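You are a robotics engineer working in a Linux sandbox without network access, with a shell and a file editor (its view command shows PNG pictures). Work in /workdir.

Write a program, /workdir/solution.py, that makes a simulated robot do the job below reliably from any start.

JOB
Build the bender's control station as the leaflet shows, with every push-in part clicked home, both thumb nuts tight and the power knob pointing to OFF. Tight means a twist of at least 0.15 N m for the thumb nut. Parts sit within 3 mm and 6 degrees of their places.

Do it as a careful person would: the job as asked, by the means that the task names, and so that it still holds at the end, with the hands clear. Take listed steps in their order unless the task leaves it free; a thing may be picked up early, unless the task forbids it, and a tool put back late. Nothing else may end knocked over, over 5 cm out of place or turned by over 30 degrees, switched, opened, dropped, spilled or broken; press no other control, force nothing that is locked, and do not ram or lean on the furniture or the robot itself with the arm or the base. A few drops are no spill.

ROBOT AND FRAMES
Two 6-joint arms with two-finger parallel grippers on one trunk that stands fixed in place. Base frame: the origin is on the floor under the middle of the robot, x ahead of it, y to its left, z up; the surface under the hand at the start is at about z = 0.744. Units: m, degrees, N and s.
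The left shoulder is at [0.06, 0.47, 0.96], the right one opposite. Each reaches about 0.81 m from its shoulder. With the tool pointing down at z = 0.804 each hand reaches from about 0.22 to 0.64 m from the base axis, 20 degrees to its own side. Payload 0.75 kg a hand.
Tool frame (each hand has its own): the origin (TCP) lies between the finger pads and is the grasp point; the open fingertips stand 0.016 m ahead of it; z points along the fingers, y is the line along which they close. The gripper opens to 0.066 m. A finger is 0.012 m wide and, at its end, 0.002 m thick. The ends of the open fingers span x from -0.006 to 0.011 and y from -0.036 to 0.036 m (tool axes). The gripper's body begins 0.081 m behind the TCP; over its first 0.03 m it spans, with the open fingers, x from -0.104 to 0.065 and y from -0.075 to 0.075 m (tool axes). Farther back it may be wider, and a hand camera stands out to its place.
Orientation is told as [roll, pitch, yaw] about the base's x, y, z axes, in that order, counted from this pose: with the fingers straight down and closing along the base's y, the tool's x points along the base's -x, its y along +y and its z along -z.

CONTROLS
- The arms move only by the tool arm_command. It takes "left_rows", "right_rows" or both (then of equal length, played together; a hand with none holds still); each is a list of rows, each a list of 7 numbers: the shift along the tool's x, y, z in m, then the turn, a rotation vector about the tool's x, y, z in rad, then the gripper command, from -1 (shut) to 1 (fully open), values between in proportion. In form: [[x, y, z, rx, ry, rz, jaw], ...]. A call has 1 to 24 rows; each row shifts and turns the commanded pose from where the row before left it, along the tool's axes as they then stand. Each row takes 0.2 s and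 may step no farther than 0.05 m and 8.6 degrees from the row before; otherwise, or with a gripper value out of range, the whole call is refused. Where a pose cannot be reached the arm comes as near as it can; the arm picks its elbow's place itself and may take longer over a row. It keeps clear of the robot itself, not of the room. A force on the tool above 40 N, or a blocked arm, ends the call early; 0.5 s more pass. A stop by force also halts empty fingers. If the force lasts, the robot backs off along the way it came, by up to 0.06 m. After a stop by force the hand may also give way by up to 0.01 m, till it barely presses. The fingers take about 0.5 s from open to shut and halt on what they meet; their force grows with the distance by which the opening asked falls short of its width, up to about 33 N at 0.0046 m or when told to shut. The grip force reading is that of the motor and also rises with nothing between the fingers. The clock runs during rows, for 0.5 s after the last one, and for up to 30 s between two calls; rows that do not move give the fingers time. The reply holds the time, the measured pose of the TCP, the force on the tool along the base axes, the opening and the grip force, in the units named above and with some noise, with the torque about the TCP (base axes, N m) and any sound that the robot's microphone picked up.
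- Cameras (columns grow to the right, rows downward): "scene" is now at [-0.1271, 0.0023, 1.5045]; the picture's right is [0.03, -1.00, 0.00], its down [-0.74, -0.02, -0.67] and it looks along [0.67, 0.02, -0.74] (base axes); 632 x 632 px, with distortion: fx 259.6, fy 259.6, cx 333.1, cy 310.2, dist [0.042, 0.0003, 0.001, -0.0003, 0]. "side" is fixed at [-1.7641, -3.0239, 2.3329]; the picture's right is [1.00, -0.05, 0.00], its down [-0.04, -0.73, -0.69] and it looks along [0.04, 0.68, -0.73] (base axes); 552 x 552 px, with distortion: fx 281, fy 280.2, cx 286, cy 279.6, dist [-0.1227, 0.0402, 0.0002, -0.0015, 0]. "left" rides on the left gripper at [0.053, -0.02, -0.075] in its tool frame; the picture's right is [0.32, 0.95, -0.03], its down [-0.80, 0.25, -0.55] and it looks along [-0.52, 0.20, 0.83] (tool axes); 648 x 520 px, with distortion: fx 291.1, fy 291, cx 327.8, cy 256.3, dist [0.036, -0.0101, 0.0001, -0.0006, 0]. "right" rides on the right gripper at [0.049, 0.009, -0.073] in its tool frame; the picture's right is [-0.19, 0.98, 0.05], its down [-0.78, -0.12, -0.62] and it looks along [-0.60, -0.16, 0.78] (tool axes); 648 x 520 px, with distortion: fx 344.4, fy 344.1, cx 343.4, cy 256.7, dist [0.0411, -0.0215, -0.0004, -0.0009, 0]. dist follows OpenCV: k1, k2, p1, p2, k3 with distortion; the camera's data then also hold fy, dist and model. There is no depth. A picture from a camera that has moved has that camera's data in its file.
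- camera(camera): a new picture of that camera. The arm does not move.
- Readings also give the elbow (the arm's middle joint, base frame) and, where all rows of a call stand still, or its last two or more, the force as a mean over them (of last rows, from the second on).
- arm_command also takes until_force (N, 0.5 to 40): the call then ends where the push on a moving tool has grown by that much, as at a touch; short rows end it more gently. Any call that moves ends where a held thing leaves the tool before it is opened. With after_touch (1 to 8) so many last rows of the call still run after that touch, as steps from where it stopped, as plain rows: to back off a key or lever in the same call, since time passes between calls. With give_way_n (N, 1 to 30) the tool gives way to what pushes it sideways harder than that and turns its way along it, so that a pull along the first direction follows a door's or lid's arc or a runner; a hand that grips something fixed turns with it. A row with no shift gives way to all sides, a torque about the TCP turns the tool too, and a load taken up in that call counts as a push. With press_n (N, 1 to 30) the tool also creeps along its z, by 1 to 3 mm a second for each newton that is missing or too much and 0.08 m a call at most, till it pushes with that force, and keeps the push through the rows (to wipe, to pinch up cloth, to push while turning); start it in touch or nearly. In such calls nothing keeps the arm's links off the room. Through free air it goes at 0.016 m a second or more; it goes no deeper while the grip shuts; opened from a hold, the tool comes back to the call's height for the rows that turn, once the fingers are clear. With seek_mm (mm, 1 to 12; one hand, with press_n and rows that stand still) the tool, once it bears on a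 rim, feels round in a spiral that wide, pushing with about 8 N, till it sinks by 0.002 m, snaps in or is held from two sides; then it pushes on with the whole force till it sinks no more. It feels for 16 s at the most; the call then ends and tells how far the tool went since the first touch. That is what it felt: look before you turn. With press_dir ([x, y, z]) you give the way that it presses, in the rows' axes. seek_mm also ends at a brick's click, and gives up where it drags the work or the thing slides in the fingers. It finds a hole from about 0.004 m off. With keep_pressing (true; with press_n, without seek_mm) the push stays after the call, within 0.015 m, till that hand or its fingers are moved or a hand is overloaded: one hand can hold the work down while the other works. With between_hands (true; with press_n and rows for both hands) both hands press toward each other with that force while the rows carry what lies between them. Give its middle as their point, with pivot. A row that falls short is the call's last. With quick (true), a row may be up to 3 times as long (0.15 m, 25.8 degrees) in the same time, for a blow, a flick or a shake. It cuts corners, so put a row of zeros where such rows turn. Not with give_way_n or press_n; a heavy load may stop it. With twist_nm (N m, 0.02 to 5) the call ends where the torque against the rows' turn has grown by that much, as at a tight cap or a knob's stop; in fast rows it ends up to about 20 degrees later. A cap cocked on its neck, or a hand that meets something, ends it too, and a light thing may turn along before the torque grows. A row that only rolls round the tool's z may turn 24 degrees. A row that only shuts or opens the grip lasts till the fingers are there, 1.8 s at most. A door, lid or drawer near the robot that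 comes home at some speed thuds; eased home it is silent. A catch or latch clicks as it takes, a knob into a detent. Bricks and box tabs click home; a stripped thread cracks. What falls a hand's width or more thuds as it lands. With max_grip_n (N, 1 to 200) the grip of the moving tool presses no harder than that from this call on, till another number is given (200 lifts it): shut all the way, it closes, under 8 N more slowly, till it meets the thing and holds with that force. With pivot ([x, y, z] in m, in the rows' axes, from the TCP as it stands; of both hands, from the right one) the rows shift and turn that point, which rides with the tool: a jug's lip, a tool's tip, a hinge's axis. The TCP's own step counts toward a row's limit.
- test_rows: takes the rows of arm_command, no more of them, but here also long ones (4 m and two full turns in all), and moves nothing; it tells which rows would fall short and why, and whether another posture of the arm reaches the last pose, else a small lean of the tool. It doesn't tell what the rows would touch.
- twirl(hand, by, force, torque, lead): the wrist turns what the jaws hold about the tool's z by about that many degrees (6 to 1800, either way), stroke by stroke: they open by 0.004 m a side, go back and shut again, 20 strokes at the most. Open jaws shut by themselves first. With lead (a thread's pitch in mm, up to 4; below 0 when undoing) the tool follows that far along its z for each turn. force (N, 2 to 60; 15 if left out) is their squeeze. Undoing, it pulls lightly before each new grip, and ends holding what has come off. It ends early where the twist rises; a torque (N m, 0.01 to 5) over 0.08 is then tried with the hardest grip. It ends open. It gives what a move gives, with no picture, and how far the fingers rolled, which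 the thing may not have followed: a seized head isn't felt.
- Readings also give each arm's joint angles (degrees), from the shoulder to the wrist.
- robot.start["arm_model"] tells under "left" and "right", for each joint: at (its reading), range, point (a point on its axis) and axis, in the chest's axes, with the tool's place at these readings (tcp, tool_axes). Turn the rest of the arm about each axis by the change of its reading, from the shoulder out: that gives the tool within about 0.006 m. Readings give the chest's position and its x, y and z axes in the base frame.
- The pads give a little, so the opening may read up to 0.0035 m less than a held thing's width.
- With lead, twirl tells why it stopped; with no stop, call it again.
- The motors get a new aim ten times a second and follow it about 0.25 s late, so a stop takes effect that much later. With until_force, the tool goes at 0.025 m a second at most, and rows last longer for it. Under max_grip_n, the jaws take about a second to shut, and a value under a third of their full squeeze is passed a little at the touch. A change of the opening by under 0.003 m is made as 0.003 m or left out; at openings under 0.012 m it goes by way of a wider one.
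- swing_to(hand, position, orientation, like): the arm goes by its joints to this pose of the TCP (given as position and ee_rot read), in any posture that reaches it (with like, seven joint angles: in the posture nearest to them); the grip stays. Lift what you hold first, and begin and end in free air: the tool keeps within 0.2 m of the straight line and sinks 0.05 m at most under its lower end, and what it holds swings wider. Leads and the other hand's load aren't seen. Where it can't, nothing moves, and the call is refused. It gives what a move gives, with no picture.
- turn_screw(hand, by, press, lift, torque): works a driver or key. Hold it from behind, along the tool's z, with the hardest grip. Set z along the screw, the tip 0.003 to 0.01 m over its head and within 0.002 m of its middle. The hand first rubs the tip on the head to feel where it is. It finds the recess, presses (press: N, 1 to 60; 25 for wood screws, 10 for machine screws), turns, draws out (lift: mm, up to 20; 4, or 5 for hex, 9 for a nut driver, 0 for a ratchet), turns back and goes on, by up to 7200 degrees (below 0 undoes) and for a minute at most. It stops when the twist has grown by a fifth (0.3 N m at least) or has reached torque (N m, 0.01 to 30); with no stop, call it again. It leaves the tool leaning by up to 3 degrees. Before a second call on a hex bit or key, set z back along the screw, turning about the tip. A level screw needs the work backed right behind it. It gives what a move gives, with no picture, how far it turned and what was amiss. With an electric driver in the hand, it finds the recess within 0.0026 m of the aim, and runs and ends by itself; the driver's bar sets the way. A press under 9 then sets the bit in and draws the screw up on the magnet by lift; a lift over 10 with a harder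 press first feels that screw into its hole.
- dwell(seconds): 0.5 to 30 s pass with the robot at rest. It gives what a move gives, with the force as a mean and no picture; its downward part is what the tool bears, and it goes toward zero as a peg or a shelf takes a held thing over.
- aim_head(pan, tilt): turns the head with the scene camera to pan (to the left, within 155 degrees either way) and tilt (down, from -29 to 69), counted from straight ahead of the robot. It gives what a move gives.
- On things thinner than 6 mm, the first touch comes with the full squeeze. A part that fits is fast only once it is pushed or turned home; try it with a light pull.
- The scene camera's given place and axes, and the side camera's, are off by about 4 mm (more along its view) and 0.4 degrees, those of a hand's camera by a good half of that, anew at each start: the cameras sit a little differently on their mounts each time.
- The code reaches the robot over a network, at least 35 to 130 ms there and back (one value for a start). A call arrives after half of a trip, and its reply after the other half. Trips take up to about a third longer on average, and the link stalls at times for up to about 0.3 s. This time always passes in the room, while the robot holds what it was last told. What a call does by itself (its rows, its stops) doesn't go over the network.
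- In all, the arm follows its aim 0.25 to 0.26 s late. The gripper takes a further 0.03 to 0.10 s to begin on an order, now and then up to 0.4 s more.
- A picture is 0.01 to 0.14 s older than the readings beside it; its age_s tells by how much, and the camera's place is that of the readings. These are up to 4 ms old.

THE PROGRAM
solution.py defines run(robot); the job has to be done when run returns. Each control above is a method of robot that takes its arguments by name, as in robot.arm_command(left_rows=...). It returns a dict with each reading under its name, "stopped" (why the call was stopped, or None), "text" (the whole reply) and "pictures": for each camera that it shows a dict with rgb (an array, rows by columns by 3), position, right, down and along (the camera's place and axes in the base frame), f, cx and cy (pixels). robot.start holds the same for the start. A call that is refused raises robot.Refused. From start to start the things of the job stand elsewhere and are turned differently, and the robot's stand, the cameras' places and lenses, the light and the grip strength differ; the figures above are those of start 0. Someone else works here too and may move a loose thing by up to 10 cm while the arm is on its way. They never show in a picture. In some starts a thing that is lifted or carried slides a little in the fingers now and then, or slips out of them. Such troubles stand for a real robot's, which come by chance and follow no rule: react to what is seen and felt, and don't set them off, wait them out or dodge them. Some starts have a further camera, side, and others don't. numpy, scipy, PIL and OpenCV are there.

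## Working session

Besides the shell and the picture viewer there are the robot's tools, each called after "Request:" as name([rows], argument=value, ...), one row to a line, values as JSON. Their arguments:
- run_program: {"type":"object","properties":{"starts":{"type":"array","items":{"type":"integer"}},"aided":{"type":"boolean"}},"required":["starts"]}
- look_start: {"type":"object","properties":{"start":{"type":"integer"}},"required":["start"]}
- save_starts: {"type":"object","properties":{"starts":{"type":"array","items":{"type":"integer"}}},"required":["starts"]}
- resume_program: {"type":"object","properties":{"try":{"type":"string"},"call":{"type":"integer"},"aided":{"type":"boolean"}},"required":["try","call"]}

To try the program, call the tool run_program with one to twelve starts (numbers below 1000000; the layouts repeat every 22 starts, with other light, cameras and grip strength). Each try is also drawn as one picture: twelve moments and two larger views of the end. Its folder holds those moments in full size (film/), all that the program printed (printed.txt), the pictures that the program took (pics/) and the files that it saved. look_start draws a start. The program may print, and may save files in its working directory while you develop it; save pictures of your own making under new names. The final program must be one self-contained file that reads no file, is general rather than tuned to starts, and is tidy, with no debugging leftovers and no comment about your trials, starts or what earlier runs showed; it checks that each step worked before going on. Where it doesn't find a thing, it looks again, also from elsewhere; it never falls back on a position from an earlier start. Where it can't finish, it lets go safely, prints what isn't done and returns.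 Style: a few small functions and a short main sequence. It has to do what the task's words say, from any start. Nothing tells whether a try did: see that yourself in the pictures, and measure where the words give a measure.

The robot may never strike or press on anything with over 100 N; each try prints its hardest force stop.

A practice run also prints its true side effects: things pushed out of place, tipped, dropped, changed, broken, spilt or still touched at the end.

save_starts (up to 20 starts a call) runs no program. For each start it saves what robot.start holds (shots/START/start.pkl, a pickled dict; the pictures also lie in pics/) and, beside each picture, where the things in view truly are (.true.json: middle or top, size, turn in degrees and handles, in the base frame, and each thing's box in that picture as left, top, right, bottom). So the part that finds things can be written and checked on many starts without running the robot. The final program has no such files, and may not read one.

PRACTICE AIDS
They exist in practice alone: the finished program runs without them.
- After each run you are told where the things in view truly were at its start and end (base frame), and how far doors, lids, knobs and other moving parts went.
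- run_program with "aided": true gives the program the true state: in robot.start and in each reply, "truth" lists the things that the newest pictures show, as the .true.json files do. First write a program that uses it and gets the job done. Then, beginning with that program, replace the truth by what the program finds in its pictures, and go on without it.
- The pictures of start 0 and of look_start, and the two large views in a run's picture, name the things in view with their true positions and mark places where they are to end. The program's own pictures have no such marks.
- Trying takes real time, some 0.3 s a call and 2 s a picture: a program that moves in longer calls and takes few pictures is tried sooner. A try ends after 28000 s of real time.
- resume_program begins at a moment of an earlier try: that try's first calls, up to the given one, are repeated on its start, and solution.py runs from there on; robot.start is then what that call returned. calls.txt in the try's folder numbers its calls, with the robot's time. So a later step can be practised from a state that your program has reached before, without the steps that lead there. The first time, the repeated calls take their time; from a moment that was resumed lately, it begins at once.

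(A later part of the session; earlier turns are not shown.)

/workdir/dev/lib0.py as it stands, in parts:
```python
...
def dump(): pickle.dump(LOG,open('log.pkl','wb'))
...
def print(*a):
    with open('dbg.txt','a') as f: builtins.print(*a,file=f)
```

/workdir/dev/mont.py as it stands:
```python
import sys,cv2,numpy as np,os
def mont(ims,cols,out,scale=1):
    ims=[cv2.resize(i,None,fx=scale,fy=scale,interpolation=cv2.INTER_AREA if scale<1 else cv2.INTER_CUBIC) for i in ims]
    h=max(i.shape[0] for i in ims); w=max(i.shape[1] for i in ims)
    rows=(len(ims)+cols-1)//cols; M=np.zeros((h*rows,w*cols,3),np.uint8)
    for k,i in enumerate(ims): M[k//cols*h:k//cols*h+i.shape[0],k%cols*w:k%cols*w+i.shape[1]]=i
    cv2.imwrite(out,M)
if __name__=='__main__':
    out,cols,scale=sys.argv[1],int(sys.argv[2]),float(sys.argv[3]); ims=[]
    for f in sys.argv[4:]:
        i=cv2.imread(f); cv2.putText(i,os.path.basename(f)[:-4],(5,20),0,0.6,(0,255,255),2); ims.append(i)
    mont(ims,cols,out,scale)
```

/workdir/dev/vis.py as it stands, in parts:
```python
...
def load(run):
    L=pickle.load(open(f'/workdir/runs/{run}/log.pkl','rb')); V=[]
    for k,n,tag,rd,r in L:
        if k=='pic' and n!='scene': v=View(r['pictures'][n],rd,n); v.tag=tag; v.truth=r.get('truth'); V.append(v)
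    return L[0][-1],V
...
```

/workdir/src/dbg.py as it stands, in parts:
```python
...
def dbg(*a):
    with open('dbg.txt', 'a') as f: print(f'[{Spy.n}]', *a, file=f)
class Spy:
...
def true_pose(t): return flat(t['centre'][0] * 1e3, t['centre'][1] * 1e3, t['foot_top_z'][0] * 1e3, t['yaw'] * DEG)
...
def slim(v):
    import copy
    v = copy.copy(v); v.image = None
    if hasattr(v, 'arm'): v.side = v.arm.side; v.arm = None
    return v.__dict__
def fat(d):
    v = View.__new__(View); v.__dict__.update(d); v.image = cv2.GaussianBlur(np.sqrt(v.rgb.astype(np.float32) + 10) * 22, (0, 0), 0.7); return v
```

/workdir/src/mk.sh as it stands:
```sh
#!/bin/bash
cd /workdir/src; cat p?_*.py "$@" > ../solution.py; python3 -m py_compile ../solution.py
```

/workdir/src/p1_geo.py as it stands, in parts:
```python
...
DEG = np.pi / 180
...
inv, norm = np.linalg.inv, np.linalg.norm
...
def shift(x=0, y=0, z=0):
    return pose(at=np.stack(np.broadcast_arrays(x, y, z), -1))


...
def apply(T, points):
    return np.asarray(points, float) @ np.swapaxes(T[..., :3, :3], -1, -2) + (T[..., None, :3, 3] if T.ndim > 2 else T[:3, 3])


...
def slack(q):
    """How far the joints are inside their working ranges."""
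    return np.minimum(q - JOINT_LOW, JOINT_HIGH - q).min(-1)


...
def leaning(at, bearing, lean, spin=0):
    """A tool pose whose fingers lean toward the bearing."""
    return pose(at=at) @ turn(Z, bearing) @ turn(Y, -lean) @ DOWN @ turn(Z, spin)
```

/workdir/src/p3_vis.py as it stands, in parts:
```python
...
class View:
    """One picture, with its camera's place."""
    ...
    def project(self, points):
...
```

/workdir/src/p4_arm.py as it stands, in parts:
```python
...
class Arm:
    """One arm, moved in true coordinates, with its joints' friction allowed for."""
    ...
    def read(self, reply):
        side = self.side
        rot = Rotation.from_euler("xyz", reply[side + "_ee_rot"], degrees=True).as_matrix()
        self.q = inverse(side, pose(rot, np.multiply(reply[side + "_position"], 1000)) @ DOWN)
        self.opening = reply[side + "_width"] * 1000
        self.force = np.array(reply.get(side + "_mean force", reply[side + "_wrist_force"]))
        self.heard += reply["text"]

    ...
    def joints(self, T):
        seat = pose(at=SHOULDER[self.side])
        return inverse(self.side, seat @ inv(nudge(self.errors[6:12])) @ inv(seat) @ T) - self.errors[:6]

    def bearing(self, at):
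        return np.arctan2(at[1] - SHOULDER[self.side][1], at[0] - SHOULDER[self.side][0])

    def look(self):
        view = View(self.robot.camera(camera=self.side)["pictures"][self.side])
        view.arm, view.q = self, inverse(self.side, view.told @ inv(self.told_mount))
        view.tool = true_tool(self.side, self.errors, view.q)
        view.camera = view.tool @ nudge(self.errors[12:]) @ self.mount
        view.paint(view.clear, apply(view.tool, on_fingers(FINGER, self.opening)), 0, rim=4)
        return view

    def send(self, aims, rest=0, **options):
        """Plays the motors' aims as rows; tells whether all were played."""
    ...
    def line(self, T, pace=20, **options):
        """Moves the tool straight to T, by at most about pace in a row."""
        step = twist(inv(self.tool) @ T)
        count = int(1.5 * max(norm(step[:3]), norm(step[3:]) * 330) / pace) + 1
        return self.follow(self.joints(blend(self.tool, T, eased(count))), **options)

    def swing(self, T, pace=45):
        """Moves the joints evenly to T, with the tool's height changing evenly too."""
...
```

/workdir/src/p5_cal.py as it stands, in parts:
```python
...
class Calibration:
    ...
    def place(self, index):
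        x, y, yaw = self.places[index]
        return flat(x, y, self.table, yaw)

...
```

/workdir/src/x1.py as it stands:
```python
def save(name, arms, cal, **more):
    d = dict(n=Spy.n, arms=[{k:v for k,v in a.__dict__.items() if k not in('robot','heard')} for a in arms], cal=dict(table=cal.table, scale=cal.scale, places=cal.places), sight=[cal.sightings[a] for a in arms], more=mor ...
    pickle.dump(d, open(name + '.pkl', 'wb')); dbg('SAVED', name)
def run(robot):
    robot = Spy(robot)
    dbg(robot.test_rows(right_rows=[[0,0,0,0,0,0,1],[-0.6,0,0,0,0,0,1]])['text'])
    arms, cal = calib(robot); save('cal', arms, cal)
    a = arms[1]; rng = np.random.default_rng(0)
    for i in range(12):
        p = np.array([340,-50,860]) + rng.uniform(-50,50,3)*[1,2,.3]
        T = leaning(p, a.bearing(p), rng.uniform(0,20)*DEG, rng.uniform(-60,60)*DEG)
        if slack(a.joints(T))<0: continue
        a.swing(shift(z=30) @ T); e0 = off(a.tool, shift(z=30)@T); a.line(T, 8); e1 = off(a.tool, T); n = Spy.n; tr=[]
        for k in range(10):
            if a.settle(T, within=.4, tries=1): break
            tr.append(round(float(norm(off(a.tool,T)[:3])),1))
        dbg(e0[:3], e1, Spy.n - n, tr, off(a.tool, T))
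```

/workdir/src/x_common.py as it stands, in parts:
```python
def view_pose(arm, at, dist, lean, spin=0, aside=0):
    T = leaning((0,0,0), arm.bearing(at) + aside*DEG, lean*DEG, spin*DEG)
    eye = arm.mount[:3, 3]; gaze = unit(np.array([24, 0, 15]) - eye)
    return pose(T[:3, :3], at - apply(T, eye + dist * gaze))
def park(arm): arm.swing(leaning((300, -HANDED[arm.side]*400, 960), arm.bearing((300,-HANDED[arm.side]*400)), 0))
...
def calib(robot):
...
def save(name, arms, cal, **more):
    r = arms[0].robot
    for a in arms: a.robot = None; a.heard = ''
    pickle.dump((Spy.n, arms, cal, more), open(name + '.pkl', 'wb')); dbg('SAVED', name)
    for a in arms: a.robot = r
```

```bash
cd /workdir/src; python3 - <<'E'
s=open('x1.py').read()
open('x_common.py','a').write(s[:s.index('def run')])
E
cat > x2.py <<'E'
def run(robot):
    robot = Spy(robot); arms = [Arm(robot, s) for s in ('left', 'right')]; park(arms[0]); a = arms[1]
    p=(340,-50,860); a.swing(leaning(p,a.bearing(p),10*DEG)); D=[]
    for j,(st,n) in enumerate([(.03,25),(.1,40),(.1,35),(.06,25),(.08,30),(.1,25)]):
        e=np.eye(6)[j]*DEG
        a.send([a.aim+e*k*.3 for k in range(1,11)])
        for sg,m,stp in((1,15,st/2),(-1,n,st)):
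            for i in range(m):
                a.send([a.aim+e*sg*stp]); r=robot.last; D.append((j,sg,a.aim/DEG,a.q/DEG,r['right_elbow'],r['right_position'],r['right_joint angles']))
    pickle.dump(D,open('D.pkl','wb'))
E
./mk.sh dbg.py x_common.py x2.py
```

```text
(no output)
```

Request:
run_program(starts=[0], aided=true)

```text
start 0: the program ran to its end; ended at 239 s after 278 calls; force stops 0; side effects: none; picture: runs/010_start0/film.png
truly, at the start (base frame, m): control station base middle [0.535, 0.02, 0.782], turned -100.0 degrees; control station cover middle [0.572, 0.31, 0.781], turned -77.0 degrees; plug-in relay middle [0.423, -0.074, 0.766], turned 150.0 degrees; plug-in relay middle [0.51, -0.259, 0.766], turned 177.0 degrees; fuse carrier middle [0.555, -0.175, 0.761], turned -172.0 degrees; fuse carrier middle [0.51, -0.219, 0.761], turned -66.0 degrees; fuse carrier middle [0.557, -0.279, 0.761], turned -58.0 degrees; green contact block middle [0.575, -0.219, 0.764], turned 93.0 degrees; green contact block middle [0.626, -0.146, 0.764], turned -6.0 degrees; red contact block middle [0.343, -0.209, 0.764], turned -94.0 degrees; green button cap middle [0.388, -0.387, 0.756], turned -99.0 degrees; black button cap middle [0.373, 0.239, 0.756], turned -118.0 degrees; stop button cap middle [0.515, -0.318, 0.761], turned -78.0 degrees; power knob middle [0.352, 0.365, 0.76], turned -80.0 degrees; pilot bulb middle [0.292, 0.3, 0.755], turned -44.0 degrees; lamp lens middle [0.583, -0.344, 0.757], turned -76.0 degrees
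truly, at the end (base frame, m): control station base middle [0.535, 0.02, 0.782], turned -100.0 degrees; control station cover middle [0.572, 0.31, 0.781], turned -77.0 degrees; plug-in relay middle [0.423, -0.074, 0.766], turned 150.0 degrees; plug-in relay middle [0.51, -0.259, 0.766], turned 177.0 degrees; fuse carrier middle [0.51, -0.219, 0.761], turned -66.0 degrees; green contact block middle [0.626, -0.146, 0.764], turned -6.0 degrees; red contact block middle [0.343, -0.209, 0.764], turned -94.0 degrees; green button cap middle [0.388, -0.387, 0.756], turned -99.0 degrees; black button cap middle [0.373, 0.239, 0.756], turned -118.0 degrees; power knob middle [0.352, 0.365, 0.76], turned -80.0 degrees; pilot bulb middle [0.292, 0.3, 0.755], turned -44.0 degrees; thumb nut middle [0.322, 0.139, 0.752], turned -79.0 degrees
```

```bash
cd /workdir; cat > dev/plot.py <<'E'
import numpy as np, cv2
COL=[(0,0,255),(0,160,0),(255,0,0),(0,160,200),(200,0,200),(160,160,0),(0,0,0)]
def plot(series,w=600,h=400,title='',lines=True):
    im=np.full((h,w,3),255,np.uint8); xs=np.concatenate([s[0] for s in series]); ys=np.concatenate([s[1] for s in series])
    x0,x1,y0,y1=xs.min(),xs.max()+1e-9,ys.min(),ys.max()+1e-9
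    f=lambda x,y:(int(50+(x-x0)/(x1-x0)*(w-60)),int(h-25-(y-y0)/(y1-y0)*(h-50)))
    for t in np.linspace(0,1,6):
        y=y0+t*(y1-y0); x=x0+t*(x1-x0); cv2.line(im,f(x0,y),f(x1,y),(220,)*3); cv2.line(im,f(x,y0),f(x,y1),(220,)*3)
        cv2.putText(im,'%.3g'%y,(0,f(x0,y)[1]),0,.4,(0,0,0)); cv2.putText(im,'%.3g'%x,(f(x,y0)[0]-20,h-8),0,.4,(0,0,0))
    for k,(x,y) in enumerate(series):
        P=[f(a,b) for a,b in zip(x,y)]
        if lines: cv2.polylines(im,[np.array(P)],False,COL[k%7])
        for p in P: cv2.circle(im,p,2,COL[k%7],-1)
    cv2.putText(im,title,(60,15),0,.5,(0,0,0)); return im
E
d=$(ls -d runs/* | tail -1); python3 - <<E
import sys,pickle; sys.path.insert(0,'dev')
from plot import *; from mont import mont
D=pickle.load(open('$d/D.pkl','rb')); ims=[]
for j in range(6):
    A=np.array([d[2] for d in D if d[0]==j]); Q=np.array([d[3] for d in D if d[0]==j]); t=np.arange(len(A))
    ims.append(plot([(t,Q[:,k]-Q[0,k]) for k in range(6)]+[(t,A[:,j]-A[0,j])],title='j%d'%j,h=500))
mont(ims,3,'v/a.png')
E
```

```text
(no output)
```

View /workdir/v/a.png

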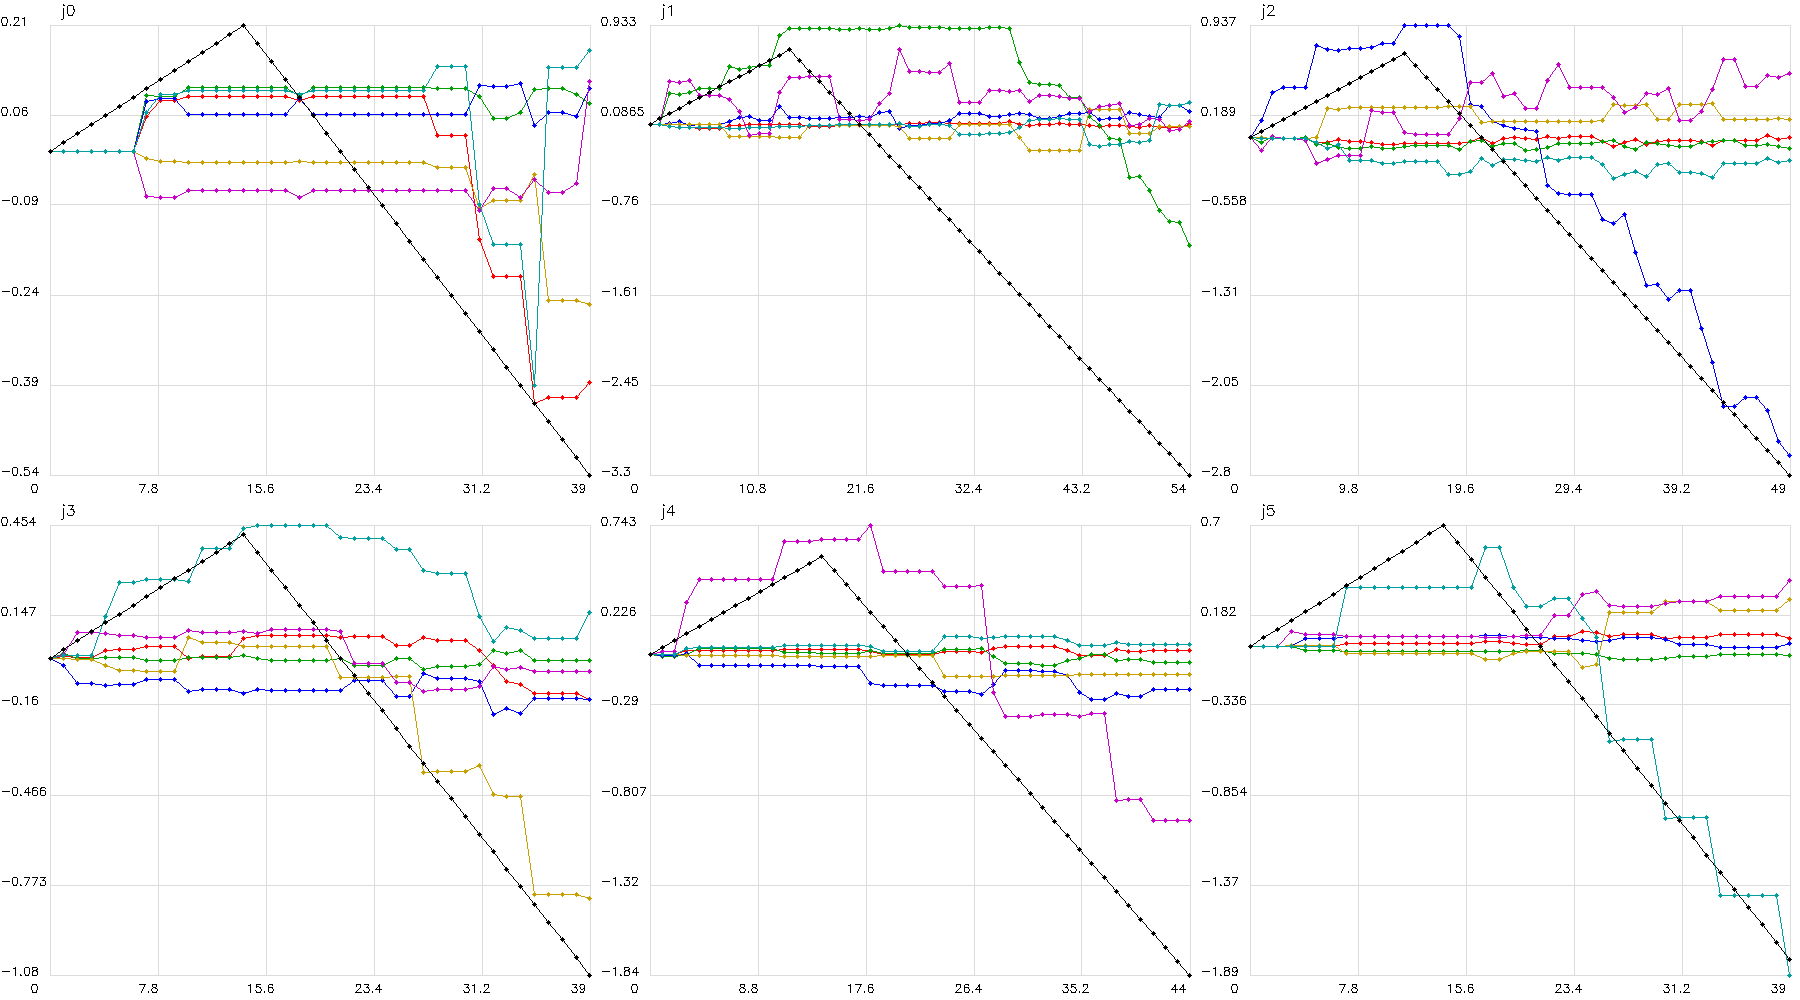

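```bash
cd /workdir/src; cat > x3.py <<'E'
def run(robot):
    robot = Spy(robot); tr = [t for t in robot.truth if 'centre' in t and 'station' not in t['name']]
    arms, cal = calib(robot); save('cal', arms, cal); D=[]
    r = robot.camera(camera='scene'); scene = View(r['pictures']['scene'])
    done=[]
    for a in arms:
        while True:
            todo=[t for t in tr if (t['centre'][1]>0.05)==(a.side=='left') and t['centre'] not in done]
            if not todo: break
            t=todo[0]; done.append(t['centre']); P=true_pose(t); at=apply(P,(0,0,15))
            for dist,lean,aside in((150,0,0),(160,15,40),(170,25,-40),(180,35,10)):
                for more in range(0,60,5):
                    T=view_pose(a,at,dist+more,lean,0,aside)
                    if slack(a.joints(T))>3*DEG and T[2,3]>cal.table+80 and T[0,3]>290 and T[1,3]<420: break
                else: continue
                if abs(apply(inv(cal.place(0)),T[:3,3])[:2]/[160,100]).max()<1: T=shift(z=35)@T
                a.swing(T); v=a.look(); D.append((t,slim(v)))
                tr+=[u for u in robot.truth if 'nut' in u['name'] and all(u['centre']!=w['centre'] for w in tr)]
        park(a)
    pickle.dump((D,cal.table,cal.scale,slim(scene),tr),open('D.pkl','wb'))
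E
./mk.sh dbg.py x_common.py x3.py
```

```text
(no output)
```

Request:
run_program(starts=[0,8,1], aided=true)

```text
start 0: the program ran to its end; ended at 278 s after 133 calls; force stops 0; side effects: none; picture: runs/011_start0/film.png
truly, at the start (base frame, m): control station base middle [0.535, 0.02, 0.782], turned -100.0 degrees; control station cover middle [0.572, 0.31, 0.781], turned -77.0 degrees; plug-in relay middle [0.423, -0.074, 0.766], turned 150.0 degrees; plug-in relay middle [0.51, -0.259, 0.766], turned 177.0 degrees; fuse carrier middle [0.555, -0.175, 0.761], turned -172.0 degrees; fuse carrier middle [0.51, -0.219, 0.761], turned -66.0 degrees; fuse carrier middle [0.557, -0.279, 0.761], turned -58.0 degrees; green contact block middle [0.575, -0.219, 0.764], turned 93.0 degrees; green contact block middle [0.626, -0.146, 0.764], turned -6.0 degrees; red contact block middle [0.343, -0.209, 0.764], turned -94.0 degrees; green button cap middle [0.388, -0.387, 0.756], turned -99.0 degrees; black button cap middle [0.373, 0.239, 0.756], turned -118.0 degrees; stop button cap middle [0.515, -0.318, 0.761], turned -78.0 degrees; power knob middle [0.352, 0.365, 0.76], turned -80.0 degrees; pilot bulb middle [0.292, 0.3, 0.755], turned -44.0 degrees; lamp lens middle [0.583, -0.344, 0.757], turned -76.0 degrees
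truly, at the end (base frame, m): control station base middle [0.535, 0.02, 0.782], turned -100.0 degrees; control station cover middle [0.572, 0.31, 0.781], turned -77.0 degrees; plug-in relay middle [0.423, -0.074, 0.766], turned 150.0 degrees; plug-in relay middle [0.51, -0.259, 0.766], turned 177.0 degrees; fuse carrier middle [0.555, -0.175, 0.761], turned -172.0 degrees; fuse carrier middle [0.51, -0.219, 0.761], turned -66.0 degrees; fuse carrier middle [0.557, -0.279, 0.761], turned -58.0 degrees; green contact block middle [0.575, -0.219, 0.764], turned 93.0 degrees; green contact block middle [0.626, -0.146, 0.764], turned -6.0 degrees; red contact block middle [0.343, -0.209, 0.764], turned -94.0 degrees; green button cap middle [0.441, -0.371, 0.756], turned -97.0 degrees; black button cap middle [0.373, 0.239, 0.756], turned -118.0 degrees; stop button cap middle [0.515, -0.318, 0.761], turned -78.0 degrees; power knob middle [0.352, 0.365, 0.76], turned -80.0 degrees; pilot bulb middle [0.292, 0.3, 0.755], turned -44.0 degrees; lamp lens middle [0.583, -0.344, 0.757], turned -76.0 degrees

start 8: the program ran to its end; ended at 288 s after 139 calls; force stops 0; side effects: none; picture: runs/011_start8/film.png
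truly, at the start (base frame, m): control station base middle [0.423, 0.071, 0.77], turned -107.0 degrees; control station cover middle [0.568, 0.329, 0.769], turned -79.0 degrees; plug-in relay middle [0.665, -0.159, 0.756], turned -87.0 degrees; plug-in relay middle [0.532, -0.164, 0.756], turned -151.0 degrees; fuse carrier middle [0.579, -0.077, 0.75], turned -100.0 degrees; fuse carrier middle [0.361, -0.143, 0.75], turned 105.0 degrees; fuse carrier middle [0.599, -0.14, 0.75], turned -36.0 degrees; green contact block middle [0.378, -0.077, 0.753], turned -110.0 degrees; green contact block middle [0.356, 0.426, 0.753], turned -85.0 degrees; red contact block middle [0.515, -0.277, 0.753], turned 145.0 degrees; green button cap middle [0.674, -0.316, 0.746], turned -102.0 degrees; black button cap middle [0.438, -0.298, 0.746], turned -103.0 degrees; stop button cap middle [0.672, -0.208, 0.75], turned -63.0 degrees; power knob middle [0.612, -0.207, 0.749], turned -99.0 degrees; pilot bulb middle [0.395, 0.351, 0.745], turned -82.0 degrees; lamp lens middle [0.382, -0.198, 0.746], turned -96.0 degrees
truly, at the end (base frame, m): control station base middle [0.423, 0.071, 0.77], turned -107.0 degrees; control station cover middle [0.568, 0.329, 0.769], turned -79.0 degrees; plug-in relay middle [0.665, -0.159, 0.756], turned -87.0 degrees; plug-in relay middle [0.532, -0.164, 0.756], turned -151.0 degrees; fuse carrier middle [0.579, -0.077, 0.75], turned -100.0 degrees; fuse carrier middle [0.361, -0.143, 0.75], turned 105.0 degrees; fuse carrier middle [0.599, -0.14, 0.75], turned -36.0 degrees; green contact block middle [0.378, -0.077, 0.753], turned -110.0 degrees; green contact block middle [0.356, 0.426, 0.753], turned -85.0 degrees; red contact block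 middle [0.515, -0.277, 0.753], turned 145.0 degrees; green button cap middle [0.674, -0.316, 0.746], turned -102.0 degrees; black button cap middle [0.438, -0.298, 0.746], turned -103.0 degrees; stop button cap middle [0.672, -0.208, 0.75], turned -63.0 degrees; power knob middle [0.612, -0.207, 0.749], turned -99.0 degrees; lamp lens middle [0.382, -0.198, 0.746], turned -96.0 degrees; thumb nut middle [0.458, 0.249, 0.742], turned -90.0 degrees

start 1: the program crashed; ended at 91 s after 42 calls; force stops 0; side effects: none; picture: runs/011_start1/film.png
truly, at the start (base frame, m): control station base middle [0.448, 0.147, 0.78], turned -79.0 degrees; control station cover middle [0.508, 0.462, 0.778], turned -87.0 degrees; plug-in relay middle [0.552, -0.142, 0.763], turned -60.0 degrees; plug-in relay middle [0.623, -0.101, 0.763], turned -89.0 degrees; fuse carrier middle [0.533, -0.055, 0.757], turned -53.0 degrees; fuse carrier middle [0.415, -0.032, 0.757], turned 108.0 degrees; fuse carrier middle [0.703, -0.219, 0.757], turned 5.0 degrees; green contact block middle [0.572, -0.086, 0.761], turned 105.0 degrees; green contact block middle [0.638, -0.184, 0.761], turned 35.0 degrees; red contact block middle [0.372, -0.07, 0.761], turned -106.0 degrees; green button cap middle [0.47, -0.203, 0.752], turned -64.0 degrees; black button cap middle [0.518, -0.111, 0.752], turned -89.0 degrees; stop button cap middle [0.435, -0.095, 0.757], turned -64.0 degrees; power knob middle [0.57, 0.009, 0.756], turned -100.0 degrees; pilot bulb middle [0.374, 0.375, 0.752], turned -71.0 degrees; lamp lens middle [0.249, 0.48, 0.753], turned -86.0 degrees
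truly, at the end (base frame, m): control station base middle [0.448, 0.147, 0.78], turned -79.0 degrees; control station cover middle [0.508, 0.462, 0.778], turned -87.0 degrees; plug-in relay middle [0.552, -0.142, 0.763], turned -60.0 degrees; plug-in relay middle [0.623, -0.101, 0.763], turned -89.0 degrees; fuse carrier middle [0.533, -0.055, 0.757], turned -53.0 degrees; fuse carrier middle [0.415, -0.032, 0.757], turned 108.0 degrees; fuse carrier middle [0.703, -0.219, 0.757], turned 5.0 degrees; green contact block middle [0.572, -0.086, 0.761], turned 105.0 degrees; green contact block middle [0.638, -0.184, 0.761], turned 35.0 degrees; red contact block middle [0.372, -0.07, 0.761], turned -106.0 degrees; green button cap middle [0.47, -0.203, 0.752], turned -64.0 degrees; black button cap middle [0.518, -0.111, 0.752], turned -89.0 degrees; stop button cap middle [0.435, -0.095, 0.757], turned -64.0 degrees; power knob middle [0.57, 0.009, 0.756], turned -100.0 degrees; pilot bulb middle [0.374, 0.375, 0.752], turned -71.0 degrees; lamp lens middle [0.249, 0.48, 0.753], turned -86.0 degrees
Traceback (most recent call last):
  File "solution.py", line 583, in run
    arms, cal = calib(robot); save('cal', arms, cal); D=[]
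                ~~~~~^^^^^^^
  File "solution.py", line 570, in calib
    dbg(cal.fit, off(cal.place(k), B))
        ^^^^^^^
AttributeError: 'Calibration' object has no attribute 'fit'
```

```bash
cd /workdir; cat > dev/env.py <<'E'
import glob,sys
sys.path.insert(0,'/workdir/dev')
for f in sorted(glob.glob('/workdir/src/p?_*.py'))+['/workdir/src/dbg.py']: exec(compile(open(f).read(),f,'exec'))
from mont import mont
E
ls -d runs/* | tail -3; cat > /tmp/t.py <<'E'
exec(open('/workdir/dev/env.py').read())
rows={}
for d in sorted(glob.glob('runs/011_*')):
    D,table,scale,scene,tr=pickle.load(open(d+'/D.pkl','rb')); print(d,len(D),table,scale)
    for t,v in D:
        v=fat(v); P=true_pose(t); c=v.project(apply(P,(0,0,t['size'][2]*500))); e=v.camera[:3,3]-P[:3,3]; k=norm(e)/v.focal[0]
        n=int(max(t['size'])*1500/k)
        im=cv2.resize(cv2.getRectSubPix(v.rgb[...,::-1].copy(),(n,n),tuple(c.tolist())),(180,180),interpolation=cv2.INTER_CUBIC)[::-1,::-1]
        rows.setdefault(t['name'],[]).append((e[2]/norm(e),(255*(im/255.)**.6).astype(np.uint8)))
ims=[]
for n,r in rows.items():
    r.sort(key=lambda x:x[0]); ims+=[r[int(i)][1] for i in np.linspace(0,1,9)**1.5*(len(r)-1)]
mont(ims,9,'v/a.png')
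E
OMP_NUM_THREADS=1 python3 /tmp/t.py
```

```text
runs/011_start0
runs/011_start1
runs/011_start8
runs/011_start0 42 745.493906992594 1.020535850635667Traceback (most recent call last):
  File "/tmp/t.py", line 4, in <module>
    D,table,scale,scene,tr=pickle.load(open(d+'/D.pkl','rb')); print(d,len(D),table,scale)
                                       ~~~~^^^^^^^^^^^^^^^^^
FileNotFoundError: [Errno 2] No such file or directory: 'runs/011_start1/D.pkl'
```

View /workdir/v/a.png

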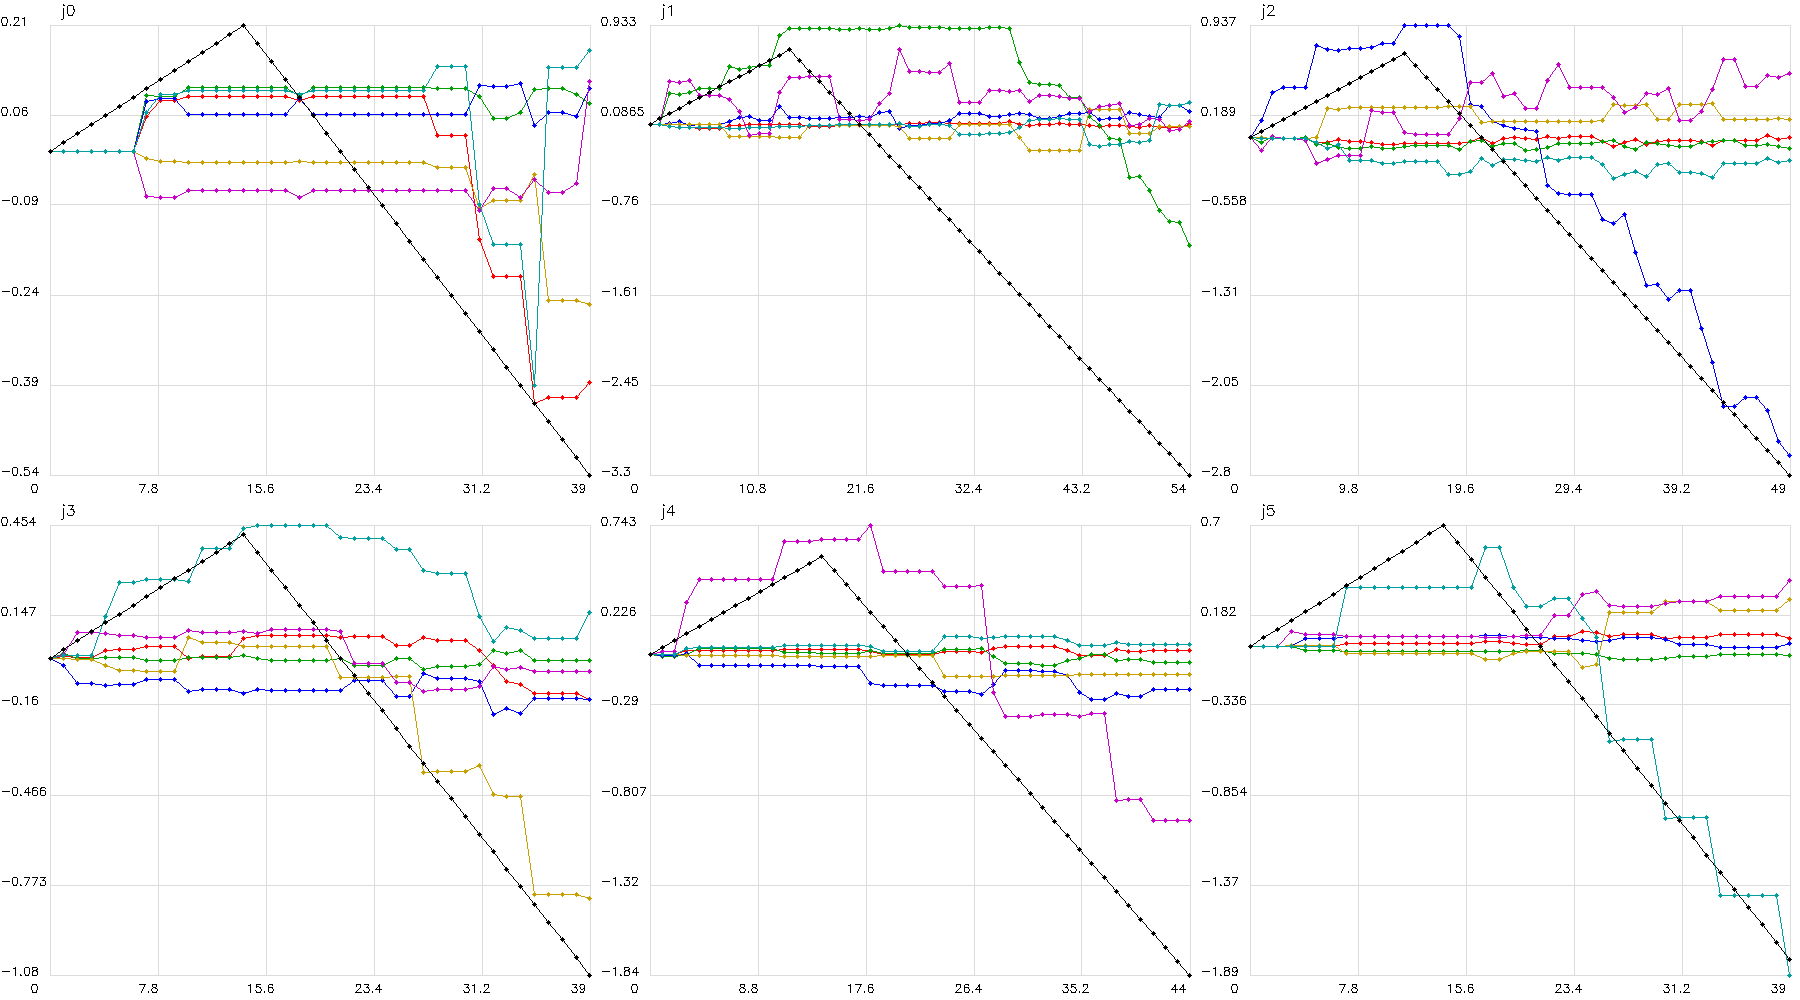

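```bash
cd /workdir; head -8 runs/011_start1/dbg.txt; sed -i "s/runs\/011_\*/runs\/011_start[08]/" /tmp/t.py; OMP_NUM_THREADS=1 python3 /tmp/t.py
```

```text
[0] left mount [-1.68 -0.13  1.67  0.    0.   -0.  ]
[1] right mount [ 0.35 -0.14 -1.61 -0.    0.   -0.  ]
[4] left 0 0 score 0.45 [-2.28  3.04 -1.76  0.02  0.11  3.58] scale 1.000 table 744.0 arm err [ 3.96 -0.4   5.32 -0.05 -0.48  0.3 ]
[6] left 2 0 score 0.38 [-0.48  6.47 -2.08  1.53  0.02  1.41] scale 1.000 table 744.0 arm err [-3.23  1.15 -2.29  0.08  0.34  0.03]
[9] left 3 0 score 0.29 [-10.67  14.25 -15.16   3.5    3.74   4.79] scale 1.000 table 744.0 arm err [ 2.32 -0.86  2.14  0.05 -0.41 -0.07]
[12] left 4 0 score 0.42 [ 4.63  6.14  2.87  1.26 -1.    2.08] scale 1.000 table 744.0 arm err [-1.79  0.72 -3.57  0.29  0.56 -0.08]
[14] left 5 0 score 0.41 [-5.98  5.85 -1.31  2.53  1.21  2.31] scale 1.000 table 744.0 arm err [-0.11  2.08 -0.65 -0.12 -0.09  0.13]
[17] left 6 0 score 0.39 [ 6.52  2.8   8.26 -1.22 -1.75  2.31] scale 1.000 table 744.0 arm err [-1.99 -2.76  1.24 -0.18  0.29 -0.45]
runs/011_start0 42 745.493906992594 1.020535850635667
runs/011_start8 43 735.0217340044107 0.9760187982822079
```

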